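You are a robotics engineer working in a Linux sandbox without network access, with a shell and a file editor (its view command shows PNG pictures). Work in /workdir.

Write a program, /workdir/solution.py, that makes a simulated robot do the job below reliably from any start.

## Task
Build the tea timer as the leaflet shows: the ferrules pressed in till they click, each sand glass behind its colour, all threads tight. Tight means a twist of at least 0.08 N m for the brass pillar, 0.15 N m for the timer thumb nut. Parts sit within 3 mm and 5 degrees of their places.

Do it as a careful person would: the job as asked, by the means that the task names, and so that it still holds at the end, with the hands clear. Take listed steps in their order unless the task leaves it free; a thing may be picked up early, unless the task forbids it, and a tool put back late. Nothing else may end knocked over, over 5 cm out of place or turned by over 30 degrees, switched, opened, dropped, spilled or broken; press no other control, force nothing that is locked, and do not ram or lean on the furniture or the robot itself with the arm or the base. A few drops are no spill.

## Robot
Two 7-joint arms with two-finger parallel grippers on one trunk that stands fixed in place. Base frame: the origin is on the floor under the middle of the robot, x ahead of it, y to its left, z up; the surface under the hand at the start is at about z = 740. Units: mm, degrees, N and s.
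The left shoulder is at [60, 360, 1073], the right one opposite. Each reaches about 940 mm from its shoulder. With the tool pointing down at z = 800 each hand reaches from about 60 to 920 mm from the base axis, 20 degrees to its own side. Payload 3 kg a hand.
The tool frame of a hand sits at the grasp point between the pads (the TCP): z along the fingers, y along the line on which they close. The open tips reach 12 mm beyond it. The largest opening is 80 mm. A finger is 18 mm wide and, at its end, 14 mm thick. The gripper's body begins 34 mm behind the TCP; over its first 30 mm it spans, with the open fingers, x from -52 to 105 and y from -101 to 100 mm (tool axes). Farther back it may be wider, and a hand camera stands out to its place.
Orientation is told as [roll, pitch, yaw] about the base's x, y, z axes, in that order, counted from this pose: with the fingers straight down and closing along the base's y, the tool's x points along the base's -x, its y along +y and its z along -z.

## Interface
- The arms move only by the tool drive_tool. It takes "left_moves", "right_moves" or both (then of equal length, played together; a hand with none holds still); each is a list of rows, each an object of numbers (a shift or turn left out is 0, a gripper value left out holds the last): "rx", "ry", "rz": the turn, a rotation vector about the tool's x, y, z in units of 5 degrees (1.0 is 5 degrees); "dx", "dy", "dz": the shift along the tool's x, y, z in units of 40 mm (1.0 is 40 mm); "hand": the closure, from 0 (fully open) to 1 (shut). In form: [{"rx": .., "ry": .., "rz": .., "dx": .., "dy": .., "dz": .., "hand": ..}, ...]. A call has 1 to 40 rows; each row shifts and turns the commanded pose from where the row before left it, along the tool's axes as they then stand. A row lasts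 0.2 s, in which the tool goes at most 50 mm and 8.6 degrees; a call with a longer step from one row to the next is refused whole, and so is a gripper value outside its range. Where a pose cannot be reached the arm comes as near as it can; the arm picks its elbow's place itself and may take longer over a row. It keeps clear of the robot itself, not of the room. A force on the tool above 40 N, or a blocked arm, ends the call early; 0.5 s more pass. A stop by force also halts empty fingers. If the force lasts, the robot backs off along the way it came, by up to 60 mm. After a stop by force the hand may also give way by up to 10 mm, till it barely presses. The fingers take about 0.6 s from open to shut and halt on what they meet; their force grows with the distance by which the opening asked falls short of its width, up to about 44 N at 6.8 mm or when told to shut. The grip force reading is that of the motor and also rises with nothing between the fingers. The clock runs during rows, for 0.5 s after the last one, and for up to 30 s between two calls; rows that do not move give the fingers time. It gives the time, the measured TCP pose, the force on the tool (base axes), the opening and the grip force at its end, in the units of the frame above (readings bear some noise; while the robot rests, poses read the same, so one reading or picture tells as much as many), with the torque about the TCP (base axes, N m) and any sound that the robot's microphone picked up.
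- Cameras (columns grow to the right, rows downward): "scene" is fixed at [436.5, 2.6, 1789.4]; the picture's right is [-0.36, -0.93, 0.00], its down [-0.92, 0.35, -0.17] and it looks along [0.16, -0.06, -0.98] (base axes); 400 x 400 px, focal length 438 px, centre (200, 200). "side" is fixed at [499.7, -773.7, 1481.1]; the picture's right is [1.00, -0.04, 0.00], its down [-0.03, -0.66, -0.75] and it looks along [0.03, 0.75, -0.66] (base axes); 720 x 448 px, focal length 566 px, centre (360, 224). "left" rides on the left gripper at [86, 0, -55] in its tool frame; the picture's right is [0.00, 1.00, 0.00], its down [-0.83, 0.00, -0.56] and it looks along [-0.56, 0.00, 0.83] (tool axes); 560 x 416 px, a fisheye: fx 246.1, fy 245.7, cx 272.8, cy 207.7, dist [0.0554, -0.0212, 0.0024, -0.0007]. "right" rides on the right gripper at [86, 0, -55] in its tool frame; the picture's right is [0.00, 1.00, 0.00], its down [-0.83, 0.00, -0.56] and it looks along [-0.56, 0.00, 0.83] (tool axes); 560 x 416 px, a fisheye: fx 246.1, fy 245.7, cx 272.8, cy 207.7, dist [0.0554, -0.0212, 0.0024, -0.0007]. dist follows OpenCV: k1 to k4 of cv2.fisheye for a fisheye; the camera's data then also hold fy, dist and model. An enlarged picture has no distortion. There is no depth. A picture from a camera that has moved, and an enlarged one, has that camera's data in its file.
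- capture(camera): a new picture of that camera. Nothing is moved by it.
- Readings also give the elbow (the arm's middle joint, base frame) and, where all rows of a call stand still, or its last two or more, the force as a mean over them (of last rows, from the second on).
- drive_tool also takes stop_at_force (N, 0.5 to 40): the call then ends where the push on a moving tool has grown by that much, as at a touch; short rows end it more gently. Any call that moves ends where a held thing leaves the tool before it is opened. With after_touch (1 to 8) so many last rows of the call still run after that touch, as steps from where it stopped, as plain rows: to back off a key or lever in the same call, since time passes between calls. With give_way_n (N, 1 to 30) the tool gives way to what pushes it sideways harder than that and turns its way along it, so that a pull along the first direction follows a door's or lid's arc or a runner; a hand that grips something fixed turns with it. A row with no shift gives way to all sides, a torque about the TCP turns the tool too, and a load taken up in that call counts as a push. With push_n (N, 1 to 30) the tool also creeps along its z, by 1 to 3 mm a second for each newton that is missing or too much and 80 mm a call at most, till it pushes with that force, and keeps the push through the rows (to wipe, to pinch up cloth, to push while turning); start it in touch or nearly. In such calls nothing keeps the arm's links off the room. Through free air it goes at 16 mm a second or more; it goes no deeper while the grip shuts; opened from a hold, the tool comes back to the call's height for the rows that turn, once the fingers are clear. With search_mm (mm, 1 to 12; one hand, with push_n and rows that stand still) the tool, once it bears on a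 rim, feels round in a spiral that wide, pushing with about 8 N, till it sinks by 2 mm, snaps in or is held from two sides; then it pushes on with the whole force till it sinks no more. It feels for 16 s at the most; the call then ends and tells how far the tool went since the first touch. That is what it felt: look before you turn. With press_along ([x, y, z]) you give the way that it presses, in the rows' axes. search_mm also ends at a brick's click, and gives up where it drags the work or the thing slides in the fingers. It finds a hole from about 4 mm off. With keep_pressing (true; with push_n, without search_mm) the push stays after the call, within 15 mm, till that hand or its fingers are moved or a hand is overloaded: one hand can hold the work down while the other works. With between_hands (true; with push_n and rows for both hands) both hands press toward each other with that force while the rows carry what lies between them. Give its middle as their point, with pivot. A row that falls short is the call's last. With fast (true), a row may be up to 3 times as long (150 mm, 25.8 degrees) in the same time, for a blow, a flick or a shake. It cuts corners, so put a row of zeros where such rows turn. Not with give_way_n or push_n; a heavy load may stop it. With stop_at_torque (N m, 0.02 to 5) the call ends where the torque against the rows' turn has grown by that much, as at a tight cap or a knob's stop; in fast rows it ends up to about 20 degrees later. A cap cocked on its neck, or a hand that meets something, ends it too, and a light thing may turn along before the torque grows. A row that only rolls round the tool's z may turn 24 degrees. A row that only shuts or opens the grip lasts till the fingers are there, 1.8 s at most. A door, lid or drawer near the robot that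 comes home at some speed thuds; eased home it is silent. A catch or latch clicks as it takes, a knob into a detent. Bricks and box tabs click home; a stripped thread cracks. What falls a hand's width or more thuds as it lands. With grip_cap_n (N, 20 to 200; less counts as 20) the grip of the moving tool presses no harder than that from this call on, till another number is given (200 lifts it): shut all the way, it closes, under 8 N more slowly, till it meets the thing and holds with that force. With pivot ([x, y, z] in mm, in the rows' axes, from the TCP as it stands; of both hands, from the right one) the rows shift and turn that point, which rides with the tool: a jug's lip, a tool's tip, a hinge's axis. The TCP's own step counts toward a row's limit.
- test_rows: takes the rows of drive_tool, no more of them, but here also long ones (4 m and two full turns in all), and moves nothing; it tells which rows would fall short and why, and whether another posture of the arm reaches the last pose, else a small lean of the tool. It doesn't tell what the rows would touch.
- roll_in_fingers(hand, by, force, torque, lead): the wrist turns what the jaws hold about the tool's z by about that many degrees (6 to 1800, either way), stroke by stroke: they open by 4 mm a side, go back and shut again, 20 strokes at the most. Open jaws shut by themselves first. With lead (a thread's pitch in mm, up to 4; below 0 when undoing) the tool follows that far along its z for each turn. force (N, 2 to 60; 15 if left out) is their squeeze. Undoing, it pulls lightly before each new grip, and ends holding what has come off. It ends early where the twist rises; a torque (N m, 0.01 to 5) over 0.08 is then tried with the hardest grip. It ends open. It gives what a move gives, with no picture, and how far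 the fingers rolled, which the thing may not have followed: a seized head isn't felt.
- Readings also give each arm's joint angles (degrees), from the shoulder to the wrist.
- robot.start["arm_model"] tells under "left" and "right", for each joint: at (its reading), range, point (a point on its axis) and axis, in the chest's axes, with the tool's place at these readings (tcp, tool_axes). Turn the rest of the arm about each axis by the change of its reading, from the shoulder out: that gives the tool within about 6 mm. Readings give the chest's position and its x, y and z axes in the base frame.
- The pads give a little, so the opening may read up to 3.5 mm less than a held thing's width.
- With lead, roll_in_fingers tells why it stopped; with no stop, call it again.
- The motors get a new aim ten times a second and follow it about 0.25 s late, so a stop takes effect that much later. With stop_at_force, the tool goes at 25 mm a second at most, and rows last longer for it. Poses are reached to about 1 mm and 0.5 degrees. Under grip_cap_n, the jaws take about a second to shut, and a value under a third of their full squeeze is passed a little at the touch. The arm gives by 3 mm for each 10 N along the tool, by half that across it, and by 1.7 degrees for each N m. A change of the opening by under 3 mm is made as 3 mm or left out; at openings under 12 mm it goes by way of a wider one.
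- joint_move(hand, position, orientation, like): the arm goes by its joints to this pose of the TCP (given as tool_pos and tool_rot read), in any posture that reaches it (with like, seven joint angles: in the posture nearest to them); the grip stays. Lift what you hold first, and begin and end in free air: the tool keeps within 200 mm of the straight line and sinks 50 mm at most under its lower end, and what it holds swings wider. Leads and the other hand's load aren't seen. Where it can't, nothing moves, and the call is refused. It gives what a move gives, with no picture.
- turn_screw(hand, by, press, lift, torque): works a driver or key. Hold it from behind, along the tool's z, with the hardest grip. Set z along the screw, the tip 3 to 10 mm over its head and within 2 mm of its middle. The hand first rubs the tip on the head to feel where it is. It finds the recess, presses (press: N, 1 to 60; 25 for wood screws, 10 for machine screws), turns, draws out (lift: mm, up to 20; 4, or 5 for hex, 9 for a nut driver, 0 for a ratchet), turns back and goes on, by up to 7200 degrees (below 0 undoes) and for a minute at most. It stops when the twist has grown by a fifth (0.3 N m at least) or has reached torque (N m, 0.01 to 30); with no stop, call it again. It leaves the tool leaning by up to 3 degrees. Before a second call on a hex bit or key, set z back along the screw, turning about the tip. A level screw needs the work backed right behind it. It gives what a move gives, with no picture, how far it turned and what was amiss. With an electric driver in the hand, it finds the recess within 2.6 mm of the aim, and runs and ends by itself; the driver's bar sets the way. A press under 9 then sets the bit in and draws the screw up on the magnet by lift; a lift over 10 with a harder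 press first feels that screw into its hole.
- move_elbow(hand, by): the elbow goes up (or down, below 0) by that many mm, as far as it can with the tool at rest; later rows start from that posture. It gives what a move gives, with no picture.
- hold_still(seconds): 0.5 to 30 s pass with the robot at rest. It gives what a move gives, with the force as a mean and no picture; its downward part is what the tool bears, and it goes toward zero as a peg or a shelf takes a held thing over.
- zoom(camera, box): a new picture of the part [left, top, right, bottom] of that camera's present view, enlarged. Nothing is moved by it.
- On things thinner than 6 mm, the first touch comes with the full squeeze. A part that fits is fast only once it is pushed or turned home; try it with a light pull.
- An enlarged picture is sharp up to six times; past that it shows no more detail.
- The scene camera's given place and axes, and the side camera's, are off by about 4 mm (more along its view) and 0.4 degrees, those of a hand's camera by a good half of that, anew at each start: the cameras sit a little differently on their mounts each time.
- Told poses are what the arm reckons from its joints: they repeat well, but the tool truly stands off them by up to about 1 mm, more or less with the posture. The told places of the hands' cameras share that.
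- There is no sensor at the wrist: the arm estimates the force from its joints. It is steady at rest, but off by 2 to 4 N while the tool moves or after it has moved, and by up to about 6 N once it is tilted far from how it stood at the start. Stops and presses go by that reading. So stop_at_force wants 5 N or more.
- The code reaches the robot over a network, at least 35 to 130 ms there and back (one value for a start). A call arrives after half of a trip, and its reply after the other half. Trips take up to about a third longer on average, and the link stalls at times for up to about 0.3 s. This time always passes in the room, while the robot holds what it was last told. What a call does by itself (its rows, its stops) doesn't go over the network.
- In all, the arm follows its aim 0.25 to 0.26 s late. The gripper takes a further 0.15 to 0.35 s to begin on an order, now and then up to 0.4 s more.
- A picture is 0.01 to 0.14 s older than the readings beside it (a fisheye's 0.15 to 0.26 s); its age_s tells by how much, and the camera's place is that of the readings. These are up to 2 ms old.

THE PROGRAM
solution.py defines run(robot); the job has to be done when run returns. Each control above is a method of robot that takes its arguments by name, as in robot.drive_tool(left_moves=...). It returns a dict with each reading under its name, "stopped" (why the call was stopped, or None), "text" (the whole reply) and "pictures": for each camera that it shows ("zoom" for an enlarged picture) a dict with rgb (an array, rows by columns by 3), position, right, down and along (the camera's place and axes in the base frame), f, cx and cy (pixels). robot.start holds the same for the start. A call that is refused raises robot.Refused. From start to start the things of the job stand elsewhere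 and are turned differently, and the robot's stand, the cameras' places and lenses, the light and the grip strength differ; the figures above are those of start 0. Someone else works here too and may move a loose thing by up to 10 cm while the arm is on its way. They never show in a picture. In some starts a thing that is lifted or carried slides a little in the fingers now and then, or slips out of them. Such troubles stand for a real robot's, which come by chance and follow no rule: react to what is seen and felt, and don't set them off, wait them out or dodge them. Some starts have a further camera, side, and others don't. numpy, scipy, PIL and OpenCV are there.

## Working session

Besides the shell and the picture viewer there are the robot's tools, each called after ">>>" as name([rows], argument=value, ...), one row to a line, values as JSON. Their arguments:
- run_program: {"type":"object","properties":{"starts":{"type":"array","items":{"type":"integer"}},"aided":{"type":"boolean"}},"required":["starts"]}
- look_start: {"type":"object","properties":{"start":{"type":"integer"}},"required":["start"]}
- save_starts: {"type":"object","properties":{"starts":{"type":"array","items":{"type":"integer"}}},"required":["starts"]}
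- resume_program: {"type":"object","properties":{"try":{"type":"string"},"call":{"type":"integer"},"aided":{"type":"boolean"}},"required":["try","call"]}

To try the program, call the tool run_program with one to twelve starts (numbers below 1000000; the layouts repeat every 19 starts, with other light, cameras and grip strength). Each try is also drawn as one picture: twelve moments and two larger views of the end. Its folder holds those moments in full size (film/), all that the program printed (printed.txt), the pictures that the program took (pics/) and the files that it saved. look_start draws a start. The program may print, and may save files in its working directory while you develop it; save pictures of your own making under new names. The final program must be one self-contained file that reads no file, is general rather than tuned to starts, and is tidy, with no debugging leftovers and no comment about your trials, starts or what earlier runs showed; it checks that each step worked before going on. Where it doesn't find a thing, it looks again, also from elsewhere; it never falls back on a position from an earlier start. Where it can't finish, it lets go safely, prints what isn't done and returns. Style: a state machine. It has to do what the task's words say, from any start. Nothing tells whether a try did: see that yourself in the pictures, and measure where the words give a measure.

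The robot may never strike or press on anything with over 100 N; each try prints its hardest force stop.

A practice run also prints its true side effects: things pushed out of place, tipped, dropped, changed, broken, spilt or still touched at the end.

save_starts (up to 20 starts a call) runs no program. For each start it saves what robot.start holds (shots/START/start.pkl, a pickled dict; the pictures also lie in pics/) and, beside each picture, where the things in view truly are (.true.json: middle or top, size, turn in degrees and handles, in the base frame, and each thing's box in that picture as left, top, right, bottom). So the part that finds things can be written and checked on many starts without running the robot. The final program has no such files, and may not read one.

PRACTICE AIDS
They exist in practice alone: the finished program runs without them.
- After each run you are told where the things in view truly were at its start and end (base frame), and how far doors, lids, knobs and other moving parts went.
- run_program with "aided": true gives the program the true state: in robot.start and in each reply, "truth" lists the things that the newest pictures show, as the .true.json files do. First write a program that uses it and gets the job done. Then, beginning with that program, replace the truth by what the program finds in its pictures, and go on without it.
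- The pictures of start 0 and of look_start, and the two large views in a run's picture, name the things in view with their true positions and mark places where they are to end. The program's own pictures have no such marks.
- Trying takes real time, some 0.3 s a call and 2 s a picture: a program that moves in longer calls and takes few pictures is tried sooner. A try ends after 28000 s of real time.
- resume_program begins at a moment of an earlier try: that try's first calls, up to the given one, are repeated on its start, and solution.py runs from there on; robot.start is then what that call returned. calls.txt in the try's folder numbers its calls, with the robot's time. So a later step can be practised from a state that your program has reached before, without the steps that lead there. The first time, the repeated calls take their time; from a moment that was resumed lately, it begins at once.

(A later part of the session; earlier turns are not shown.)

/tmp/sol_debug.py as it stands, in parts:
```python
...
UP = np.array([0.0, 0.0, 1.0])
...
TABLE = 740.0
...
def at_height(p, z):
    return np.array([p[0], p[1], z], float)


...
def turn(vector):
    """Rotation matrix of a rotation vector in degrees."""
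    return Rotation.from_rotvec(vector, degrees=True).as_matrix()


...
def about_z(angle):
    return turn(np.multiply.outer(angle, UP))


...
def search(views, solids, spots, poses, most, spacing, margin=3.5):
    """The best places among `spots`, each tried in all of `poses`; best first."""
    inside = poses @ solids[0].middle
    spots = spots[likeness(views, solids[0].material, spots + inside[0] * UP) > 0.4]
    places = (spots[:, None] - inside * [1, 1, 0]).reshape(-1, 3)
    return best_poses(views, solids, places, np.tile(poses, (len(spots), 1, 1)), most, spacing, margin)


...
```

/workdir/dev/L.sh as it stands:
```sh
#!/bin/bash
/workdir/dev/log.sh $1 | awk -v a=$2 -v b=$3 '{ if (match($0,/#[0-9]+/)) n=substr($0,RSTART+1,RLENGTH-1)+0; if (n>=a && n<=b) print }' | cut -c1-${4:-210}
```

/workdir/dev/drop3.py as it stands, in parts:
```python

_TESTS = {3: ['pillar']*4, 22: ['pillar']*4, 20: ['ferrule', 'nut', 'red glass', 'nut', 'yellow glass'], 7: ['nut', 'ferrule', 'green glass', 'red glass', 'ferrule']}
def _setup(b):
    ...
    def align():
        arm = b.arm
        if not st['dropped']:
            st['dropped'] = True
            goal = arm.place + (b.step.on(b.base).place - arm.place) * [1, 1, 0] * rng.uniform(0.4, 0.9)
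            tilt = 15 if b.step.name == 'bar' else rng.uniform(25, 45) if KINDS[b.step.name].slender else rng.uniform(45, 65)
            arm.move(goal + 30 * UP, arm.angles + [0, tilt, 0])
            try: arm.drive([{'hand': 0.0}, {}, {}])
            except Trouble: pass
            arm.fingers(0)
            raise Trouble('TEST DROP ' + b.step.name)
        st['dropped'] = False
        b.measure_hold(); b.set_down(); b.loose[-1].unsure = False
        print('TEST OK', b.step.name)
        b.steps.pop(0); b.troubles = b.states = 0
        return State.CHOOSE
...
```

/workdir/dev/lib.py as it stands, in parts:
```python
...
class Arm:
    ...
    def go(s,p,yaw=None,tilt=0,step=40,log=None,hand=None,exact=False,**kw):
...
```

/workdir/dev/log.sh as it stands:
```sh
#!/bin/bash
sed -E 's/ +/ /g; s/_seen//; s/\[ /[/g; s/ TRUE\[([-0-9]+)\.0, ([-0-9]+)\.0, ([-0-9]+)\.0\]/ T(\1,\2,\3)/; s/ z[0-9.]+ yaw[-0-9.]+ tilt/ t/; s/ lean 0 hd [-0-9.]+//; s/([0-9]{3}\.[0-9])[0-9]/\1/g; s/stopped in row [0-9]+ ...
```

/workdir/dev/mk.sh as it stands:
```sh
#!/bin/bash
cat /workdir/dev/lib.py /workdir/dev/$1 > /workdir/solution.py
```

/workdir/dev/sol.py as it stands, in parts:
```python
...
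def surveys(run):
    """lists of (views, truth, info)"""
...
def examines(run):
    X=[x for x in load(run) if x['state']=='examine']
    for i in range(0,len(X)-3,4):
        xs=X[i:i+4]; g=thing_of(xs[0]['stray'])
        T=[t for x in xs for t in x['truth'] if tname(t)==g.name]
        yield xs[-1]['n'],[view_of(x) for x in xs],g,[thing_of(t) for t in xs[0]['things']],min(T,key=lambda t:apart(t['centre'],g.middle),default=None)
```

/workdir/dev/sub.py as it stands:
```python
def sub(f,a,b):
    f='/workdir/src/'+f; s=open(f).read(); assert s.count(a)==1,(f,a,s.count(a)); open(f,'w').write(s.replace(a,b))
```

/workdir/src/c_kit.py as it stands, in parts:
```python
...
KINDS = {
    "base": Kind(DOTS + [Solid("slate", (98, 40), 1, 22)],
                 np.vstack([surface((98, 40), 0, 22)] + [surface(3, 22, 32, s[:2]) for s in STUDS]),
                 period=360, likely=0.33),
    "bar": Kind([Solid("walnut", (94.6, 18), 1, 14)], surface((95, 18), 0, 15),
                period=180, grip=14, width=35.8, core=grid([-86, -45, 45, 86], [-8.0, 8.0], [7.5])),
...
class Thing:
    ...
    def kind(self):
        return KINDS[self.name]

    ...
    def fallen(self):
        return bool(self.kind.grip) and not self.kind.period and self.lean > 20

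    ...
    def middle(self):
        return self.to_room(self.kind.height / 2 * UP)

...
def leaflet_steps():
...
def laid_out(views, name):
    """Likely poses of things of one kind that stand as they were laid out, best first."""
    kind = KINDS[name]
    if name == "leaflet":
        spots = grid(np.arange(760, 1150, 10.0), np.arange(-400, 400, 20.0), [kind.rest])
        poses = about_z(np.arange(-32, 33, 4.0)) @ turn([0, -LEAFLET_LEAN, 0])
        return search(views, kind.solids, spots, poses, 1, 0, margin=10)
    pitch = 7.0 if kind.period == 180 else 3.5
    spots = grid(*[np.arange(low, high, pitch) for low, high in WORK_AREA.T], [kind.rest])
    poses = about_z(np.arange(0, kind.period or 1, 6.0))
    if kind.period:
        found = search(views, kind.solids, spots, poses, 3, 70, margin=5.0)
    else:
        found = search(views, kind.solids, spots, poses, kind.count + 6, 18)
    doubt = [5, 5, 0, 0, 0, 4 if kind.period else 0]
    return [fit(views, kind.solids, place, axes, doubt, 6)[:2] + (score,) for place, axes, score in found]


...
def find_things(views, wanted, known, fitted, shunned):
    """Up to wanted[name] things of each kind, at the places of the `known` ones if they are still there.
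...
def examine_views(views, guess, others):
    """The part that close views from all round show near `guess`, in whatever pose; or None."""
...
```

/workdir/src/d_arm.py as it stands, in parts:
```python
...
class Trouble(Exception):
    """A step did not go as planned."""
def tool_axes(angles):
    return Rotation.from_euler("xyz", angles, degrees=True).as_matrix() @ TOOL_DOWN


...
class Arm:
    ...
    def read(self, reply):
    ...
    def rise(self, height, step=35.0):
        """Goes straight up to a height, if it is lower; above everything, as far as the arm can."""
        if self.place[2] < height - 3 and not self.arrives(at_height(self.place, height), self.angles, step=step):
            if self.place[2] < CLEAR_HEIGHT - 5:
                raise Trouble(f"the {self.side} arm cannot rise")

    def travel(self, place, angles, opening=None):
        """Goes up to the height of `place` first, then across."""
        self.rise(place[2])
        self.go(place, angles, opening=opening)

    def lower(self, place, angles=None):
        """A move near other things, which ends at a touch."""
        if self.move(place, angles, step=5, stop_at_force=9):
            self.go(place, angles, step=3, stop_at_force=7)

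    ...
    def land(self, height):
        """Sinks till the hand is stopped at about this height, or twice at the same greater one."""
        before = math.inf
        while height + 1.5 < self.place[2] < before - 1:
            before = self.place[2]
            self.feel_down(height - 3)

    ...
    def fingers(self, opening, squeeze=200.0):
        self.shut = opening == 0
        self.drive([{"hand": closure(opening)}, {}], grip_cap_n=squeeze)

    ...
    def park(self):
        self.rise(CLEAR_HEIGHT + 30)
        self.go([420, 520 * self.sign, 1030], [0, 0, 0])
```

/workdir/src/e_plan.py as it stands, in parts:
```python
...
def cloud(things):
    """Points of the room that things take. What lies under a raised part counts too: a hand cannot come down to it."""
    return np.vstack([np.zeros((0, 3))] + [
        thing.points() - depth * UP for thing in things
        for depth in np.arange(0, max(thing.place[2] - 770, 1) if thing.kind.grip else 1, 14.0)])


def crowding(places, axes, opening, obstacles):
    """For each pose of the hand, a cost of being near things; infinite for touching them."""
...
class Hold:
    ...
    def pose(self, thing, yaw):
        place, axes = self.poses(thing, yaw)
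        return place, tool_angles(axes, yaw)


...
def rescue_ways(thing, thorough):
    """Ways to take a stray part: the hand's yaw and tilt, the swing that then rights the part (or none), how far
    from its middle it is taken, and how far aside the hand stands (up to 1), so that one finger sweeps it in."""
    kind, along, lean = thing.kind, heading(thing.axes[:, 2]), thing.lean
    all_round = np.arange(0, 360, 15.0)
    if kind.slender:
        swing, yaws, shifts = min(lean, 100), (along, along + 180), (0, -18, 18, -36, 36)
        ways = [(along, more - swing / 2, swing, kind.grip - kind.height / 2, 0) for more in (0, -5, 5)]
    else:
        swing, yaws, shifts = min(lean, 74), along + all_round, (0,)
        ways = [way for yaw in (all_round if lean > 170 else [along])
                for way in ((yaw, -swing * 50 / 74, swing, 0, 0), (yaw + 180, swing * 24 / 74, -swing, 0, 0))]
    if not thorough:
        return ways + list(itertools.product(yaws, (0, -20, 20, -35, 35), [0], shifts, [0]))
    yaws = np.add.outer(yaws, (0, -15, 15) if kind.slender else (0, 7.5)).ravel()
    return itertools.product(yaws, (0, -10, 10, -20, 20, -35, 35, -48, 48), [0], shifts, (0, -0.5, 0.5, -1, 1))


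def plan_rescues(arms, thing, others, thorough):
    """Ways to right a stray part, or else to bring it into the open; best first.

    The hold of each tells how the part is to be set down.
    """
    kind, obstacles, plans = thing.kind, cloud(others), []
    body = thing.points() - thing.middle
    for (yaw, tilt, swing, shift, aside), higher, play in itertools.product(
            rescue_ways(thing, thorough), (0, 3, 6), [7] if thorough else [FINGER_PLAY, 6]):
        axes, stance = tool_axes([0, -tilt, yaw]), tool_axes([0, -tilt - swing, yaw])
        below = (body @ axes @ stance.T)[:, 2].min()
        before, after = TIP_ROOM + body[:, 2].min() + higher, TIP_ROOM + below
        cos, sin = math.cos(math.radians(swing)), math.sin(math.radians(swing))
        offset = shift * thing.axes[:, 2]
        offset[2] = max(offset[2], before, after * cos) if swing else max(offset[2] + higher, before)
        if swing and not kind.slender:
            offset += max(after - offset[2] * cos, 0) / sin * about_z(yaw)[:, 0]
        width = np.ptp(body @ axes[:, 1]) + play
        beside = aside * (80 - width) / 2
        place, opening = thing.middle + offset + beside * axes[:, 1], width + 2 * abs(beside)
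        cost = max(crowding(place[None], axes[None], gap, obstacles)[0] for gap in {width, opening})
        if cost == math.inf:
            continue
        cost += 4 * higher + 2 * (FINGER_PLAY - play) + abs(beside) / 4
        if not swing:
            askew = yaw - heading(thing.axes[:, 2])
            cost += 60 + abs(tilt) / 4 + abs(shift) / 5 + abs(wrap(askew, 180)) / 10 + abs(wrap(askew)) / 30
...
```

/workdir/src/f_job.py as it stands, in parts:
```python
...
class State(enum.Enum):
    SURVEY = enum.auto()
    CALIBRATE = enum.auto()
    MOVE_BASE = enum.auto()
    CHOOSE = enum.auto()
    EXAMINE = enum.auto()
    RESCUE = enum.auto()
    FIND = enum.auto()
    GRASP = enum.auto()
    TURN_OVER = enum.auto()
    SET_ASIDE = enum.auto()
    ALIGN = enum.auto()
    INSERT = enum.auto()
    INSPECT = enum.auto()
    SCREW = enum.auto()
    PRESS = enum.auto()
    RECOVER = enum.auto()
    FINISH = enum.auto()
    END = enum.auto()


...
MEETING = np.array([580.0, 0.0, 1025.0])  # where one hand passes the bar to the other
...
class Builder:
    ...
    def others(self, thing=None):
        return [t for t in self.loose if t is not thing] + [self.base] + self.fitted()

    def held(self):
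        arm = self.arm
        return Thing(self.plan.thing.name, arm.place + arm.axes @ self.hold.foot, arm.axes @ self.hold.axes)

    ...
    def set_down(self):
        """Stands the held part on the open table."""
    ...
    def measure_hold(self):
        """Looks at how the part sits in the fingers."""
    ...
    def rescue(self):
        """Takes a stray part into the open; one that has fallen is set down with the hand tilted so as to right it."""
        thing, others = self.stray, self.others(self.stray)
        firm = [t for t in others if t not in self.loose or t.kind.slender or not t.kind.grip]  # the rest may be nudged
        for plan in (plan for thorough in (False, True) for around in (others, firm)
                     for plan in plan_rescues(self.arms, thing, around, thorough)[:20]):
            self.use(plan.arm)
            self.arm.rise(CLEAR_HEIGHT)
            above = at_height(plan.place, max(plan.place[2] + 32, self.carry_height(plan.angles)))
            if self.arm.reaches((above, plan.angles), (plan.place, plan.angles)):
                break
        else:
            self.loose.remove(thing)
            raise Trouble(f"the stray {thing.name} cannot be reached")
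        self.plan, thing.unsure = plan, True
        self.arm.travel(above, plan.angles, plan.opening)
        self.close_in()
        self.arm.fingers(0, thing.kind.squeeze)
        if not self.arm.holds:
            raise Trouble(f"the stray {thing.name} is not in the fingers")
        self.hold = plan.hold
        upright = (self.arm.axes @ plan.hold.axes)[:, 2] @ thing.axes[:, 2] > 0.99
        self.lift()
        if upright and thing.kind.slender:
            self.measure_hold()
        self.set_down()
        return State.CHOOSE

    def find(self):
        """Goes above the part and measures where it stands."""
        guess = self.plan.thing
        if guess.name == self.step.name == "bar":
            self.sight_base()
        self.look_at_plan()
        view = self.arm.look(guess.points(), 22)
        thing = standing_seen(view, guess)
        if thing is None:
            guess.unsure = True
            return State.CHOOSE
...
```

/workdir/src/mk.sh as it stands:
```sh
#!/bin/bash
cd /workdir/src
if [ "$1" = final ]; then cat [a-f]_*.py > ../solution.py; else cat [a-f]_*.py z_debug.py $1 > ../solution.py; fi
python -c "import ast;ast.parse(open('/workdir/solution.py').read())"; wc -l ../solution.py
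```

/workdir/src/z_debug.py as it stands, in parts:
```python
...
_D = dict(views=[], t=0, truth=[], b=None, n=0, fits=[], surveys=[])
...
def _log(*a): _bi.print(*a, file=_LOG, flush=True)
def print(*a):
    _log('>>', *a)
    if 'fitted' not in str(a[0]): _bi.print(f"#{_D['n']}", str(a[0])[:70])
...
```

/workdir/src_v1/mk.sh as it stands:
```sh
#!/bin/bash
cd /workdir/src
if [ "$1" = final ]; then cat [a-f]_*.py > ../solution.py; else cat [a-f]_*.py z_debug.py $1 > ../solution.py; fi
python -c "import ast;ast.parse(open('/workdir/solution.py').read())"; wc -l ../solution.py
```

```bash
cd /workdir; dev/L.sh 048_start160 0 200 200
```

```text
/workdir/runs/048_start160
 #23 1566s survey: base(653,106) nut(804,74) board(767,-219) holde(736,289) leafl(990,120) cpu18
 #23 1566s calibrate: CHOOSE
>> choose: no nut is seen within reach
 #46 1612s survey: base(653,106) board(767,-219) holde(736,289) nut(804,73,748,l0?) leafl(980,120) cpu6
 #46 1612s calibrate: CHOOSE
 #46 1612s choose: EXAMINE
 #58 examine_views: nut mid[806.9 77.04 749.3] z757.9 lean 175 hd 96.6 sc0.70 way 0.269
 #58 1635s choose: RESCUE
 #65 1680s lift: left cost 122 at [806.7 64.45 760.5 ] [0. 10. -180.9] gap 20.2
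 #69 1696 drive p[419.0, -80.3, 759.9] F[0.4, 0.3, 1.9] gap 20.2 TOUCH row 30 
 #71 1698s set_down: [420. -80. 740.] [-0.1 10.1 -70. ]
 #71 1698s choose: EXAMINE
 #85 examine_views: nut mid[418.3 -81.27 748.6] z757.2 lean 179 hd -102.2 sc0.79 way 0.261
 #85 1720s choose: RESCUE
 #93 1746s lift: right cost 5 at [418.9 -79.05 757.5 ] [0. 50. 75.] gap 20.5
 #98 1764 drive p[425.9, -65.1, 756.3] F[0.6, -0.9, 2.2] gap 20.5 TOUCH row 30 
 #100 1767s set_down: [420. -60. 740.] [-0.1 -24.3 135. ]
 #100 1767s choose: EXAMINE
 #113 examine_views: nut mid[421.7 -61.5 750.8] z751.1 lean 91 hd 134.6 sc0.69 way 0.080
 #113 1786s choose: RESCUE
 #121 1814s lift: right cost 7 at [418.5 -58.27 757.5 ] [0. -24. -45.39] gap 21.1
 #125 1832 drive p[420.8, -56.5, 755.8] F[0.0, -0.6, -0.1] gap 21.1 TOUCH row 31 
 #127 1835s set_down: [420. -60. 740.] [0. 50. 75.2]
 #127 1835s choose: EXAMINE
 #140 examine_views: nut mid[419.9 -59.38 748.5 ] z740.0 sc0.80 way 0.187
 #140 1854s choose: nut 78.0 left cost 2 angles [0. 0. -45.] open 35
 #146 standing: nut mid[420.4 -57.81 748.4] z739.9 sc0.74
 #154 base: [653.6 107.9] 1.46 sc0.59
 #156 held: foot [-0.13 0. 16.46] -> [-0.1 0.64 15.13] turn [-0.08 -0.54 -0. ] gap 21.1 mid[730.7 115.0 914.1] sc[0.68 0.76 0.01 0. ]
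 #159 base: [653.7 108.1] 1.40 sc0.62
 #161 1893s bring: miss [0.56 -0.43 0.65] off [-0.57 -0.44] lean 0.3
 #162 1894 drive p[731.1, 115.2, 881.1] F[-1.0, 0.3, 1.3] gap 21.1 TOUCH row 7 
 #163 1896s insert: INSPECT
 #168 base: [654.0 108.1] 1.50 sc0.52
 #168 sunk: nut mid[731.8 116.1 873.1] z864.7 sc0.91
 #168 1899s inspect: SCREW left
 #190 2070 roll_ p[732.0, 116.7, 878.9] F[-0.4, -1.1, -0.1] gap 33.8 64.0 TIGHT 
 #192 2072 drive p[732.0, 116.8, 878.9] F[0.0, -1.4, 0.3] gap 20.8 TWIST 
 #193 held 0.01Nm
 #198 base: [653.4 108.6] 2.09 sc0.87
 #198 sunk: nut mid[731.2 117.4 867.2] z858.7 sc0.88
>> nut fitted
 #198 2078s inspect: CHOOSE left
 #198 2078s choose: FINISH
>> the tea timer is built
>> END t=2084 undone 0 surveys 2 mem 231MB
```

```bash
cd /workdir; python - <<'E'
s=open('dev/drop3.py').read()
s=s.replace("_TESTS = {3: ['pillar']*4, 22: ['pillar']*4, 20: ['ferrule', 'nut', 'red glass', 'nut', 'yellow glass'], 7: ['nut', 'ferrule', 'green glass', 'red glass', 'ferrule']}",
"_TESTS = {3: ['pillar', 'nut', 'pillar', 'ferrule'], 20: ['ferrule', 'nut', 'red glass', 'nut', 'yellow glass']}")
s=s.replace("            raise Trouble('TEST DROP ","            _D['force'] = True\n            raise Trouble('TEST DROP ")
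s+='''
    ways = rescue_ways; plans = plan_rescues
    def forced(arms, thing, others, thorough):
        if not _D.get('force'): return plans(arms, thing, others, thorough)
        _D['force'] = False
        tilts = [(48, -48), (35, -35), (0, 10, -10), (20, -20)][rng.integers(4)]
        globals()['rescue_ways'] = lambda t, th: [w for w in ways(t, True) if abs(w[4]) == 1 and w[1] in tilts]
        r = plans(arms, thing, others, True)
        globals()['rescue_ways'] = ways
        _log('   forced', len(r), r and (r[0].angles, r[0].opening))
        return r
    globals()['plan_rescues'] = forced
'''
open('dev/drop4.py','w').write(s)
E
src/mk.sh /workdir/dev/drop4.py
```

```text
1975 ../solution.py
```

>>> run_program(starts=[3,20], aided=true)

```text
start 3: the program ran to its end; ended at 1415 s after 779 calls; force stops 0; side effects: none; picture: runs/049_start3/film.png
truly, at the start (base frame, mm): timer base middle [575.0, -41.0, 756.0], turned -12.0 degrees; green sand glass middle [686.0, 163.0, 791.0], turned -77.0 degrees; yellow sand glass middle [698.0, 110.0, 791.0], turned -77.0 degrees; red sand glass middle [673.0, 217.0, 791.0], turned -77.0 degrees; walnut bar middle [388.0, -198.0, 747.0], turned -2.0 degrees; brass pillar middle [650.0, -167.0, 804.0], turned -83.0 degrees; timer thumb nut middle [754.0, -161.0, 748.0], turned 9.0 degrees; brass pillar middle [661.0, -246.0, 804.0], turned -83.0 degrees; timer thumb nut middle [641.0, -328.0, 748.0], turned -27.0 degrees; brass ferrule middle [598.0, 50.0, 749.0], turned -93.0 degrees; brass ferrule middle [544.0, 163.0, 749.0], turned -8.0 degrees; brass ferrule middle [581.0, 309.0, 749.0], turned -63.0 degrees; glass holder middle [686.0, 163.0, 752.0], turned -77.0 degrees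; pillar board middle [655.0, -207.0, 750.0], turned -83.0 degrees
truly, at the end (base frame, mm): timer base middle [575.0, -41.0, 756.0], turned -13.0 degrees; green sand glass middle [686.0, 163.0, 791.0], turned -77.0 degrees; yellow sand glass middle [698.0, 110.0, 791.0], turned -77.0 degrees; red sand glass middle [673.0, 217.0, 791.0], turned -77.0 degrees; walnut bar middle [388.0, -198.0, 747.0], turned -2.0 degrees; brass pillar middle [418.0, 119.0, 794.0], turned -174.0 degrees; timer thumb nut middle [520.0, -321.0, 748.0], turned -171.0 degrees; brass pillar middle [419.0, 240.0, 794.0], turned 83.0 degrees; timer thumb nut middle [641.0, -328.0, 748.0], turned -27.0 degrees; brass ferrule middle [419.0, 39.0, 749.0], turned -91.0 degrees; brass ferrule middle [544.0, 163.0, 749.0], turned -8.0 degrees; brass ferrule middle [581.0, 309.0, 749.0], turned -63.0 degrees; caddy middle [450.0, -880.0, 775.0], turned 0.0 degrees
#88 align: TEST DROP pillar
#132 rescue: the stray pillar is not in the fingers
#211 rescue: the part slipped out of the left hand
#287 grasp: the part slipped out of the right hand
#345 TEST OK
#353 grasp: the nut is not in the fingers
#404 align: TEST DROP nut
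#446 rescue: the stray nut is not in the fingers
#485 examine: no nut lies where one was thought to be
#567 TEST OK
#580 align: TEST DROP pillar
#706 TEST OK
#719 align: TEST DROP ferrule
#774 TEST OK
#774 the tea timer is built
#779 END t=1415 undone 0 surveys 11 mem 278MB

start 20: the program ran to its end; ended at 2382 s after 1213 calls; force stops 0; side effects: none; picture: runs/049_start20/film.png
truly, at the start (base frame, mm): timer base middle [505.0, -101.0, 756.0], turned 0.0 degrees; green sand glass middle [734.0, 99.0, 791.0], turned -100.0 degrees; yellow sand glass middle [725.0, 45.0, 791.0], turned -100.0 degrees; red sand glass middle [743.0, 153.0, 791.0], turned -100.0 degrees; walnut bar middle [749.0, -89.0, 747.0], turned -178.0 degrees; brass pillar middle [763.0, -234.0, 804.0], turned -88.0 degrees; timer thumb nut middle [637.0, -164.0, 748.0], turned 90.0 degrees; brass pillar middle [766.0, -314.0, 804.0], turned -88.0 degrees; timer thumb nut middle [513.0, -310.0, 748.0], turned 158.0 degrees; brass ferrule middle [672.0, -24.0, 749.0], turned -133.0 degrees; brass ferrule middle [542.0, 140.0, 749.0], turned -169.0 degrees; brass ferrule middle [653.0, 276.0, 749.0], turned -87.0 degrees; glass holder middle [734.0, 99.0, 752.0], turned -100.0 degrees; pillar board middle [764.0, -274.0, 750.0], turned -88.0 degrees
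truly, at the end (base frame, mm): timer base middle [505.0, -101.0, 756.0], turned 0.0 degrees; green sand glass middle [734.0, 99.0, 791.0], turned -100.0 degrees; yellow sand glass middle [420.0, 181.0, 785.0], turned 39.0 degrees; red sand glass middle [560.0, 61.0, 785.0], turned -70.0 degrees; walnut bar middle [749.0, -89.0, 747.0], turned -179.0 degrees; brass pillar middle [763.0, -234.0, 804.0], turned -88.0 degrees; timer thumb nut middle [643.0, -161.0, 748.0], turned 104.0 degrees; brass pillar middle [766.0, -314.0, 804.0], turned -88.0 degrees; timer thumb nut middle [518.0, -259.0, 748.0], turned 56.0 degrees; brass ferrule middle [672.0, -24.0, 749.0], turned -133.0 degrees; brass ferrule middle [421.0, 62.0, 749.0], turned -170.0 degrees; brass ferrule middle [653.0, 276.0, 749.0], turned -87.0 degrees
#88 align: TEST DROP ferrule
#187 rescue: the stray ferrule is not in the fingers
#226 examine: no ferrule lies where one was thought to be
#307 align: the part slipped out of the right hand
#361 align: TEST DROP ferrule
#409 rescue: the part slipped out of the right hand
#490 rescue: the part slipped out of the right hand
#548 TEST OK
#561 align: TEST DROP nut
#687 grasp: the part slipped out of the right hand
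#742 TEST OK
#756 align: TEST DROP red glass
#869 TEST OK
#882 align: TEST DROP nut
#926 rescue: the part slipped out of the right hand
#1039 TEST OK
#1053 align: TEST DROP yellow glass
#1090 examine: no yellow glass lies where one was thought to be
#1208 TEST OK
#1208 the tea timer is built
#1213 END t=2382 undone 0 surveys 15 mem 283MB
```

```bash
cd /workdir; for r in 049_start3 049_start20; do dev/log.sh $r | grep -A3 -B3 "forced" | grep -v "choose:\|calibrate\|survey" | cut -c1-170; echo; done
```

```text
 #125 examine_views: pillar mid[640.6 -9.47 768.5] z770.8 lean 92 hd 41.4 T(640,-9,769) t92 sc0.80
 forced 83 (array([0. , 48. , -123.6]), np.float64(80.0))
>> rescue: the stray pillar is not in the fingers
--
 #441 examine_views: nut mid[617.6 -82.57 773.9] z774.0 lean 91 hd -25.4 T(617,-83,773) t90 sc0.75 way -0.013
 forced 826 (array([0. , 20. , -25.39]), np.float64(80.0))
>> rescue: the stray nut is not in the fingers
--
 #630 examine_views: pillar mid[616.2 44.39 748.8] z749.0 lean 90 hd 17.8 T(616,44,749) t90 sc0.81
 forced 60 (array([0. , 35. , -147.1]), np.float64(80.0))
 #638 1140s lift: left cost 116 at [641.3 69.57 757.5 ] [0. 35. -147.1] gap 4.8
 #642 1155 drive p[427.3, 273.9, 758.5] F[0.3, 2.9, 0.2] gap 4.8 TOUCH row 31 
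 #643 1156 drive p[427.2, 274.0, 758.5] F[0.6, 2.9, -1.7] gap 4.8 TOUCH row 3 

 #125 examine_views: ferrule mid[477.3 -25.4 749.6] z758.7 lean 177 hd -109.4 sc0.86 way 0.237
 forced 426 (array([0. , 20. , -109.4]), np.float64(80.0))
 #134 249s lift: left cost 92 at [455.4 -17.68 757.5 ] [0. 20. -109.4] gap 26.0
 #138 263 drive p[420.3, 59.2, 757.1] F[1.3, -1.1, 1.4] gap 26.0 TOUCH row 30 
 #140 266s set_down: [420. 60. 740.] [0. 19.9 -65.1]
--
 #398 examine_views: ferrule mid[442.4 -4.4 749.6 ] z758.6 lean 177 hd -112.9 T(442,-3,749) t180 sc0.86 way 0.233
 forced 257 (array([0. , 48. , 67.06]), np.float64(80.0))
 #406 770s lift: right cost 103 at [421.2 4.61 757.5 ] [0. 48. 67.06] gap 26.0
 #409 774 drive p[419.7, 59.8, 859.2] F[-2.4, 0.3, 0.0] gap 0.0 the held thing left the tool; the commanded pose is now the measured one ['heard: thud']
>> rescue: the part slipped out of the right hand
--
 #598 examine_views: nut mid[469.3 -219.6 748.7] z757.2 lean 179 hd 121.0 T(469,-218,748) t180 sc0.77 way 0.196
 forced 1176 (array([0. , 0. , 120.9]), np.float64(80.0))
 #605 1157s lift: right cost 85 at [447.4 -232.7 757.5 ] [0. 0. 120.9] gap 20.5
 #609 1172 drive p[521.0, -261.4, 757.6] F[-1.1, -0.9, -2.1] gap 20.5 TOUCH row 32 
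 #611 1175s set_down: [520. -260. 740.] [0. 0. 30.2]
--
 #794 examine_views: red glass mid[659.3 -213.2 758.4] z749.7 lean 79 hd 111.2 T(659,-212,758) t79 sc0.69 way 0.427
 forced 215 (array([0. , 20. , 96.24]), np.float64(80.0))
 #801 1544s lift: right cost 91 at [643.7 -214.9 758.4] [0. 20. 96.24] gap 19.5
 #805 1560 drive p[561.2, 60.5, 756.2] F[0.1, -1.1, 0.4] gap 19.5 TOUCH row 31 
 #807 1563s set_down: [560. 60. 740.] [-0.2 20.3 60.1]
--
 #919 examine_views: nut mid[431.8 -288.0 749.1] z757.6 lean 176 hd 139.6 T(432,-287,748) t180 sc0.77 way 0.266
 forced 1304 (array([0. , 0. , 139.5]), np.float64(80.0))
 #926 1793 drive p[414.1, -308.0, 920.0] F[-1.4, -1.4, -1.9] gap 0.0 the held thing left the tool; the commanded pose is now the measured one ['heard: thud']
>> rescue: the part slipped out of the right hand
--
 #1127 examine_views: yellow glass mid[749.7 -219.2 758.4] z758.5 lean 90 hd -122.3 T(750,-218,760) t90 sc0.64 way 0.179
 forced 1 (array([0. , 35. , 72.75]), np.float64(80.0))
 #1134 2214s lift: right cost 139 at [744.8 -199.4 771.9] [0. 35. 72.75] gap 19.0
 #1138 2231 drive p[417.3, 197.5, 761.6] F[-1.5, 0.2, 0.8] gap 19.0 TOUCH row 31 
 #1140 2234s set_down: [420. 180. 740.] [0.1 34.9 114.8]
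```

```bash
cd /workdir; cat > dev/edge.py <<'E'

def _setup(b):
    import re
    n = int(re.search(r'start(\d+)', _os.getcwd()).group(1))
    b.steps = [next(s for s in leaflet_steps() if s.name == 'bar') for _ in range(2)]
    b.base_moves = 9
    st = dict(dropped=False); rng = np.random.default_rng(n)
    def align():
        arm = b.arm
        if not st['dropped']:
            st['dropped'] = True
            free = next(a for a in b.arms if a is not arm)
            arm.travel(*b.hold.pose(Thing("bar", MEETING, turn([-90 * arm.sign, 0, 0])), 0))
            bar = b.held(); p = bar.middle.copy(); p[0] = max(arm.place[0] - 75, bar.middle[0] - 82)
            free.go(p + 130 * UP, [0, 0, 0], opening=40); free.lower(p); free.fingers(0)
            arm.fingers(60); arm.go(arm.place - 70 * arm.axes[:, 2], arm.angles, step=12); arm.park()
            b.arm = free; b.hold = None
            obst = cloud(b.others())[:, :2]
            while True:
                q = np.array([rng.uniform(420, 650), free.sign * rng.uniform(0, 350), 758]); yaw = rng.uniform(-90, 90)
                line = q + np.outer(np.linspace(-20, 170, 8), about_z(yaw)[:, 0])
                if np.linalg.norm(obst - line[:, None, :2], axis=-1).min() > 45 and crowding(q[None], tool_axes([[0, 0, yaw]]), 40, cloud(b.others()))[0] < 20: break
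            free.go(at_height(q, 950), [0, 0, yaw]); free.lower(q + 30 * UP); free.land(757); free.fingers(45); free.rise(900, step=8)
            raise Trouble('TEST EDGE')
        st['dropped'] = False
        b.measure_hold(); b.set_down(); b.loose[-1].unsure = False
        print('TEST OK')
        b.steps.pop(0); b.troubles = b.states = 0
        return State.CHOOSE
    b.align = align
    global MOST_TROUBLES
    MOST_TROUBLES = 4
E
src/mk.sh /workdir/dev/edge.py
```

```text
1967 ../solution.py
```

>>> run_program(starts=[9,15], aided=true)

```text
start 9: the program ran to its end; ended at 668 s after 370 calls; force stops 2, the hardest at 40 N; side effects: none; picture: runs/050_start9/film.png
truly, at the start (base frame, mm): timer base middle [440.0, 95.0, 756.0], turned 90.0 degrees; green sand glass middle [713.0, 150.0, 791.0], turned -69.0 degrees; yellow sand glass middle [733.0, 98.0, 791.0], turned -69.0 degrees; red sand glass middle [694.0, 201.0, 791.0], turned -69.0 degrees; walnut bar middle [683.0, -285.0, 747.0], turned 90.0 degrees; brass pillar middle [784.0, -117.0, 804.0], turned -91.0 degrees; timer thumb nut middle [734.0, -42.0, 748.0], turned 11.0 degrees; brass pillar middle [784.0, -197.0, 804.0], turned -91.0 degrees; timer thumb nut middle [623.0, -49.0, 748.0], turned 17.0 degrees; brass ferrule middle [534.0, 20.0, 749.0], turned 18.0 degrees; brass ferrule middle [588.0, 107.0, 749.0], turned -58.0 degrees; brass ferrule middle [675.0, 291.0, 749.0], turned -123.0 degrees; glass holder middle [713.0, 150.0, 752.0], turned -69.0 degrees; pillar board middle [784.0, -157.0, 750.0], turned -91.0 degrees
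truly, at the end (base frame, mm): timer base middle [440.0, 95.0, 756.0], turned 90.0 degrees; green sand glass middle [713.0, 150.0, 791.0], turned -69.0 degrees; yellow sand glass middle [733.0, 98.0, 791.0], turned -69.0 degrees; red sand glass middle [694.0, 201.0, 791.0], turned -69.0 degrees; walnut bar middle [625.0, -397.0, 758.0], turned 95.0 degrees; brass pillar middle [784.0, -117.0, 804.0], turned -91.0 degrees; timer thumb nut middle [734.0, -42.0, 748.0], turned 11.0 degrees; brass pillar middle [784.0, -197.0, 804.0], turned -91.0 degrees; timer thumb nut middle [623.0, -49.0, 748.0], turned 17.0 degrees; brass ferrule middle [534.0, 20.0, 749.0], turned 18.0 degrees; brass ferrule middle [588.0, 107.0, 749.0], turned -58.0 degrees; brass ferrule middle [675.0, 291.0, 749.0], turned -123.0 degrees; caddy middle [500.0, -880.0, 775.0], turned 0.0 degrees
#87 grasp: the right arm was stopped: stopped in row 3 (right hand): the f
#131 align: the left arm was stopped: stopped in row 4 (left hand): the for
#134 recover: the right arm was stopped: stopped in row 5 (right hand): the
#138 recover: the right arm was stopped: stopped in row 8 (left hand): the 
#192 TEST OK
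#220 align: TEST EDGE
#258 examine: no bar lies where one was thought to be
#294 examine: no bar lies where one was thought to be
#330 examine: no bar lies where one was thought to be
#367 examine: no bar lies where one was thought to be
#367 not done: bar
#370 END t=668 undone 1 surveys 7 mem 251MB

start 15: the program ran to its end; ended at 442 s after 252 calls; force stops 0; side effects: none; picture: runs/050_start15/film.png
truly, at the start (base frame, mm): timer base middle [503.0, -6.0, 756.0], turned 3.0 degrees; green sand glass middle [718.0, 250.0, 791.0], turned -70.0 degrees; yellow sand glass middle [736.0, 198.0, 791.0], turned -70.0 degrees; red sand glass middle [699.0, 301.0, 791.0], turned -70.0 degrees; walnut bar middle [619.0, -300.0, 747.0], turned -92.0 degrees; brass pillar middle [715.0, -241.0, 804.0], turned -66.0 degrees; timer thumb nut middle [506.0, -168.0, 748.0], turned 86.0 degrees; brass pillar middle [748.0, -314.0, 804.0], turned -66.0 degrees; timer thumb nut middle [539.0, -87.0, 748.0], turned 37.0 degrees; brass ferrule middle [551.0, 133.0, 749.0], turned 118.0 degrees; brass ferrule middle [640.0, 101.0, 749.0], turned -85.0 degrees; brass ferrule middle [475.0, 273.0, 749.0], turned -94.0 degrees; glass holder middle [718.0, 250.0, 752.0], turned -70.0 degrees; pillar board middle [731.0, -277.0, 750.0], turned -66.0 degrees; leaflet middle [926.0, 37.0, 873.0], turned -84.0 degrees
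truly, at the end (base frame, mm): timer base middle [503.0, -6.0, 756.0], turned 3.0 degrees; green sand glass middle [718.0, 250.0, 791.0], turned -70.0 degrees; yellow sand glass middle [736.0, 198.0, 791.0], turned -70.0 degrees; red sand glass middle [699.0, 301.0, 791.0], turned -70.0 degrees; walnut bar middle [566.0, 400.0, 758.0], turned -131.0 degrees; brass pillar middle [715.0, -241.0, 804.0], turned -66.0 degrees; timer thumb nut middle [506.0, -168.0, 748.0], turned 86.0 degrees; brass pillar middle [748.0, -314.0, 804.0], turned -66.0 degrees; timer thumb nut middle [539.0, -87.0, 748.0], turned 37.0 degrees; brass ferrule middle [551.0, 133.0, 749.0], turned 118.0 degrees; brass ferrule middle [640.0, 101.0, 749.0], turned -85.0 degrees; brass ferrule middle [475.0, 273.0, 749.0], turned -94.0 degrees; caddy middle [450.0, -880.0, 775.0], turned 0.0 degrees
#101 align: TEST EDGE
#139 examine: no bar lies where one was thought to be
#175 examine: no bar lies where one was thought to be
#211 examine: no bar lies where one was thought to be
#249 examine: no bar lies where one was thought to be
#249 not done: bar, bar
#252 END t=442 undone 2 surveys 5 mem 249MB
```

```bash
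cd /workdir; dev/L.sh 050_start9 76 112 170; python - <<'E'
exec(open('/workdir/dev/sub.py').read())
sub('c_kit.py','''    if kind.period:
        leans = [(lean, 30) for lean in range(-40, 41, 10)]
    else:
        leans = [(lean, 1 + int(525 / pitch * math.sin(math.radians(lean)))) for lean in range(0, 181, pitch)]
    return np.concatenate([about_z(np.arange(count) * (kind.period or 360) / count) @ turn([0, lean, 0])
                           for lean, count in leans])
''','''    if kind.period:  # flat, propped up at one end, or on its edge
        tilts = [([0, lean, 0], 30) for lean in range(-40, 41, 10)] + [([90, 0, 0], 30)]
    else:
        tilts = [([0, lean, 0], 1 + int(525 / pitch * math.sin(math.radians(lean)))) for lean in range(0, 181, pitch)]
    return np.concatenate([about_z(np.arange(count) * (kind.period or 360) / count) @ turn(tilt)
                           for tilt, count in tilts])
''')
sub('c_kit.py','''        return bool(self.kind.grip) and not self.kind.period and self.lean > 20''','''        return bool(self.kind.grip) and self.lean > (60 if self.kind.period else 20)''')
sub('e_plan.py','''    all_round = np.arange(0, 360, 15.0)
    if kind.slender:''','''    all_round = np.arange(0, 360, 15.0)
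    if kind.period:
        ways, yaws, shifts = [], (thing.yaw, thing.yaw + 180), (0,)
    elif kind.slender:''')
sub('f_job.py','''            self.measure_hold()
        self.set_down()
        return State.CHOOSE

    def find(self):''','''            self.measure_hold()
        self.set_down()
        return State.TIP_OVER if thing.name == "bar" else State.CHOOSE

    def tip_over(self):
        """Pushes the bar, which stands on its edge between the open fingers, over onto a face."""
        arm, push = self.arm, 30 * self.arm.axes[:, 1]
        arm.lower(at_height(arm.place, TABLE + 38))
        arm.lower(arm.place + push)
        arm.rise(arm.place[2] + 30, step=6)
        self.loose[-1].place += push
        return State.CHOOSE

    def find(self):''')
sub('f_job.py','''    RESCUE = enum.auto()
''','''    RESCUE = enum.auto()
    TIP_OVER = enum.auto()
''')
E
cat > dev/q7.py <<'E'
exec(open('/workdir/dev/sol.py').read())
import time
for run in ('050_start9','050_start15'):
    for n,views,g,others,T in examines(run):
        t0=time.time(); r=examine_views(views,g,others)
        print(run,n,'guess',g.middle,round(g.lean),round(g.yaw),'->',r and (r.middle,round(r.lean),round(r.yaw)),T and (T['centre'],T['yaw'],T['tilt']),'%.0fs'%(time.time()-t0),flush=True)
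    S=list(surveys(run))[-1]
    th=find_things(S[0],{k:v.count for k,v in KINDS.items()},[],lambda b:[],[])
    print([(t.middle,round(t.lean),round(t.yaw),t.unsure) for t in th if t.name=='bar'])
E
time python dev/q7.py
```

```text
 #76 calibrate: [0.07 -0.72 1.17 0.13 -0.28 0.01] rms 0.10 [440.1 95.47] 89.8 T(440,95,756) t0
 #76 123s calibrate: CHOOSE
 #76 123s choose: bar 0 right cost 0 angles [0. 0. 89.9] open 50
 #80 base: [440.5 95.1 ] 90.23 sc1.00 T(440,95,756) z740.0 yaw90.0
 #84 standing: bar mid[683.1 -285.5 747.6] z740.1 T(683,-285,747) t0 sc0.93
 #84 hollows False 0.007 white [5.34 0.16 0.08]
 #86 147 drive p[683.8, -285.8, 767.5] F[-0.5, 0.2, 1.0] gap 49.9 TOUCH row 6 
 #87 148 drive p[683.6, -285.9, 767.6] F[0.2, 0.7, 1.2] gap 49.9 TOUCH row 3 
>> grasp: the right arm was stopped: the force on the tool changed by as much as was asked; the commanded pose now lies on the row's line, as far along as the tool got
050_start9 258 guess [ 778. -553.  838.] 40 90 -> None ([625.0, -397.0, 758.0], 95.0, 90) 0s
050_start9 294 guess [ 876. -238.  824.] 30 156 -> None ([625.0, -397.0, 758.0], 95.0, 90) 0s
050_start9 330 guess [ 617. -399.  768.] 0 96 -> (array([ 625.19, -396.9 ,  758.61]), 90, 95) ([625.0, -397.0, 758.0], 95.0, 90) 2s
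050_start9 367 guess [ 610. -546.  831.] 40 96 -> None ([625.0, -397.0, 758.0], 95.0, 90) 0s
[(array([ 624., -399.,  761.]), 90, 96, True)]
050_start15 139 guess [ 834. -105.  831.] 30 156 -> None ([566.0, 400.0, 758.0], -131.0, 90) 0s
050_start15 175 guess [ 435. -560.  845.] 40 84 -> None ([566.0, 400.0, 758.0], -131.0, 90) 0s
050_start15 211 guess [568. 385. 768.] 0 48 -> (array([565.38, 398.57, 757.98]), 90, -131) ([566.0, 400.0, 758.0], -131.0, 90) 2s
050_start15 249 guess [799. -98. 852.] 30 162 -> None ([566.0, 400.0, 758.0], -131.0, 90) 0s
[(array([568., 399., 761.]), 90, 48, True)]
real	0m36.057s
user	0m37.926s
sys	0m0.236s
```

```bash
cd /workdir; python - <<'E'
exec(open('/workdir/dev/sub.py').read())
sub('e_plan.py','''        width = np.ptp(body @ axes[:, 1]) + play
''','''        width = 2 * np.abs(body @ axes[:, 1]).max() + play
''')
sub('e_plan.py','''    kind, obstacles, plans = thing.kind, cloud(others), []
    body =''','''    kind, plans = thing.kind, []
    obstacles = cloud(others + [thing] if kind.period else others)  # a tilted hand could meet the bar's own ends
    body =''')
s=open('/workdir/dev/edge.py').read()
s=s.replace("p[0] = max(arm.place[0] - 75, bar.middle[0] - 82)","p[0] = arm.place[0] - 75").replace("            free = next(a for","            if abs(b.hold.foot[0]) > 8 or b.held().lean > 2 or abs(arm.angles[1]) > 3: st['dropped'] = False; return State.SET_ASIDE\n            free = next(a for").replace("MOST_TROUBLES = 4","MOST_TROUBLES = 6")
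open('/workdir/dev/edge.py','w').write(s)
E
src/mk.sh /workdir/dev/edge.py
```

```text
1981 ../solution.py
```

>>> run_program(starts=[15,7], aided=true)

```text
start 15: the program ran to its end; ended at 733 s after 353 calls; force stops 0; side effects: none; picture: runs/051_start15/film.png
truly, at the start (base frame, mm): timer base middle [503.0, -6.0, 756.0], turned 3.0 degrees; green sand glass middle [718.0, 250.0, 791.0], turned -70.0 degrees; yellow sand glass middle [736.0, 198.0, 791.0], turned -70.0 degrees; red sand glass middle [699.0, 301.0, 791.0], turned -70.0 degrees; walnut bar middle [619.0, -300.0, 747.0], turned -92.0 degrees; brass pillar middle [715.0, -241.0, 804.0], turned -66.0 degrees; timer thumb nut middle [506.0, -168.0, 748.0], turned 86.0 degrees; brass pillar middle [748.0, -314.0, 804.0], turned -66.0 degrees; timer thumb nut middle [539.0, -87.0, 748.0], turned 37.0 degrees; brass ferrule middle [551.0, 133.0, 749.0], turned 118.0 degrees; brass ferrule middle [640.0, 101.0, 749.0], turned -85.0 degrees; brass ferrule middle [475.0, 273.0, 749.0], turned -94.0 degrees; glass holder middle [718.0, 250.0, 752.0], turned -70.0 degrees; pillar board middle [731.0, -277.0, 750.0], turned -66.0 degrees; leaflet middle [926.0, 37.0, 873.0], turned -84.0 degrees
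truly, at the end (base frame, mm): timer base middle [503.0, -6.0, 756.0], turned 3.0 degrees; green sand glass middle [718.0, 250.0, 791.0], turned -70.0 degrees; yellow sand glass middle [736.0, 198.0, 791.0], turned -70.0 degrees; red sand glass middle [699.0, 301.0, 791.0], turned -70.0 degrees; walnut bar middle [501.0, -300.0, 747.0], turned -31.0 degrees; brass pillar middle [715.0, -241.0, 804.0], turned -66.0 degrees; timer thumb nut middle [506.0, -168.0, 748.0], turned 86.0 degrees; brass pillar middle [748.0, -314.0, 804.0], turned -66.0 degrees; timer thumb nut middle [539.0, -87.0, 748.0], turned 37.0 degrees; brass ferrule middle [551.0, 133.0, 749.0], turned 118.0 degrees; brass ferrule middle [640.0, 101.0, 749.0], turned -85.0 degrees; brass ferrule middle [475.0, 273.0, 749.0], turned -94.0 degrees; caddy middle [450.0, -880.0, 775.0], turned 0.0 degrees
#101 align: TEST EDGE
#191 TEST OK
#218 align: TEST EDGE
#348 TEST OK
#348 the tea timer is built
#353 END t=733 undone 0 surveys 3 mem 248MB

start 7: the program ran to its end; ended at 883 s after 431 calls; force stops 0; side effects: none; picture: runs/051_start7/film.png
truly, at the start (base frame, mm): timer base middle [630.0, 76.0, 756.0], turned -86.0 degrees; green sand glass middle [661.0, 369.0, 791.0], turned -104.0 degrees; yellow sand glass middle [648.0, 315.0, 791.0], turned -104.0 degrees; red sand glass middle [674.0, 422.0, 791.0], turned -104.0 degrees; walnut bar middle [433.0, -17.0, 747.0], turned -16.0 degrees; brass pillar middle [751.0, 18.0, 804.0], turned -102.0 degrees; timer thumb nut middle [641.0, 246.0, 748.0], turned -75.0 degrees; brass pillar middle [734.0, -61.0, 804.0], turned -102.0 degrees; timer thumb nut middle [489.0, 101.0, 748.0], turned -17.0 degrees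; brass ferrule middle [478.0, 161.0, 749.0], turned -46.0 degrees; brass ferrule middle [521.0, 265.0, 749.0], turned 124.0 degrees; brass ferrule middle [468.0, 358.0, 749.0], turned -89.0 degrees; pillar board middle [742.0, -21.0, 750.0], turned -102.0 degrees; leaflet middle [919.0, 50.0, 873.0], turned -91.0 degrees; glass holder middle [661.0, 369.0, 752.0], turned -104.0 degrees
truly, at the end (base frame, mm): timer base middle [630.0, 76.0, 756.0], turned -86.0 degrees; green sand glass middle [661.0, 369.0, 791.0], turned -104.0 degrees; yellow sand glass middle [648.0, 315.0, 791.0], turned -104.0 degrees; red sand glass middle [674.0, 422.0, 791.0], turned -104.0 degrees; walnut bar middle [419.0, -59.0, 747.0], turned -30.0 degrees; brass pillar middle [751.0, 18.0, 804.0], turned -102.0 degrees; timer thumb nut middle [641.0, 246.0, 748.0], turned -75.0 degrees; brass pillar middle [734.0, -61.0, 804.0], turned -102.0 degrees; timer thumb nut middle [489.0, 101.0, 748.0], turned -17.0 degrees; brass ferrule middle [478.0, 161.0, 749.0], turned -46.0 degrees; brass ferrule middle [521.0, 265.0, 749.0], turned 124.0 degrees; brass ferrule middle [468.0, 358.0, 749.0], turned -89.0 degrees; caddy middle [450.0, -780.0, 775.0], turned 0.0 degrees; glass holder middle [661.0, 369.0, 752.0], turned -104.0 degrees; honey middle [420.0, -865.0, 768.0], turned -20.0 degrees
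#103 align: TEST EDGE
#222 grasp: the bar is not in the fingers
#270 TEST OK
#330 align: TEST EDGE
#426 TEST OK
#426 the tea timer is built
#431 END t=883 undone 0 surveys 4 mem 251MB
```

```bash
cd /workdir; for r in 051_start15 051_start7; do dev/log.sh $r | grep "examine_views\|hollows\|lift\|>>" | cut -c1-130; echo; done
```

```text
 #83 hollows False 0.008 white [5.2 0.18 0.09]
>> align: TEST EDGE
 #139 examine_views: bar mid[568.8 398.4 758.1] z758.2 lean 90 hd -130.9 T(569,399,758) t90 sc0.62
 #146 276s lift: left cost 84 at [568.8 398.4 758.1] [0. 0. 49.13] gap 14.6
 #169 examine_views: bar mid[443.0 -228.7 747.5 ] z740.0 lean 1 hd 120.3 T(444,-228,747) t0 sc0.65
 #178 hollows False 0.028 white [5.22 0.19 0.07]
>> TEST OK
 #200 hollows False 0.018 white [5.2 0.18 0.09]
>> align: TEST EDGE
 #256 examine_views: bar mid[582.2 288.4 758.1 ] z757.9 lean 88 hd 74.9 T(582,289,758) t90 sc0.54
 #263 530s lift: left cost 93 at [582.2 288.4 758.1 ] [0. 20. -105.1] gap 14.6
 #286 examine_views: bar mid[438.7 -228.2 747.5 ] z740.0 lean 1 hd 120.0 sc0.68
 #293 hollows True 0.632 white [5.2 0.18 0.09]
 #328 examine_views: bar mid[420.9 -240.5 747.5 ] z740.0 T(421,-240,747) t0 sc0.67
 #335 hollows False 0.017 white [5.2 0.18 0.09]
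>> TEST OK
>> the tea timer is built
>> END t=733 undone 0 surveys 3 mem 248MB

 #84 hollows False 0.037 white [5.18 0.18 0.06]
>> align: TEST EDGE
 #141 examine_views: bar mid[480.9 -47.76 758.0] z757.9 lean 89 hd 135.5 T(480,-47,758) t90 sc0.72
 #148 287s lift: right cost 84 at [480.9 -47.76 758.0] [0. 0. 135.5] gap 14.6
 #171 examine_views: bar mid[402.4 -70.65 747.5] z740.1 T(402,-70,747) t180 sc0.77
 #178 hollows True 0.487 white [5.18 0.18 0.06]
 #212 examine_views: bar mid[419.5 -81.16 747.5 ] z740.0 lean 1 hd 120.5 T(419,-81,747) t0 sc0.79
 #219 hollows False 0.030 white [5.18 0.18 0.06]
>> grasp: the bar is not in the fingers
 #257 hollows False 0.016 white [5.18 0.18 0.06]
>> TEST OK
 #278 hollows False 0.014 white [5.18 0.18 0.06]
 #302 examine_views: bar mid[420.2 -59.46 747.5] z740.0 T(420,-59,747) t0 sc0.78
 #311 hollows False 0.017 white [5.58 0. 0. ]
>> align: TEST EDGE
 #376 examine_views: bar mid[466.7 -270.7 758.3] z758.4 lean 90 hd 119.9 T(466,-270,758) t90 sc0.78
 #383 782s lift: right cost 83 at [466.7 -270.7 758.3] [0. 0. 119.9] gap 14.6
 #405 examine_views: bar mid[439.8 -49.37 747.6] z740.1 T(440,-49,747) t0 sc0.76
 #412 hollows False 0.015 white [5.18 0.18 0.06]
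>> TEST OK
>> the tea timer is built
>> END t=883 undone 0 surveys 4 mem 251MB
```

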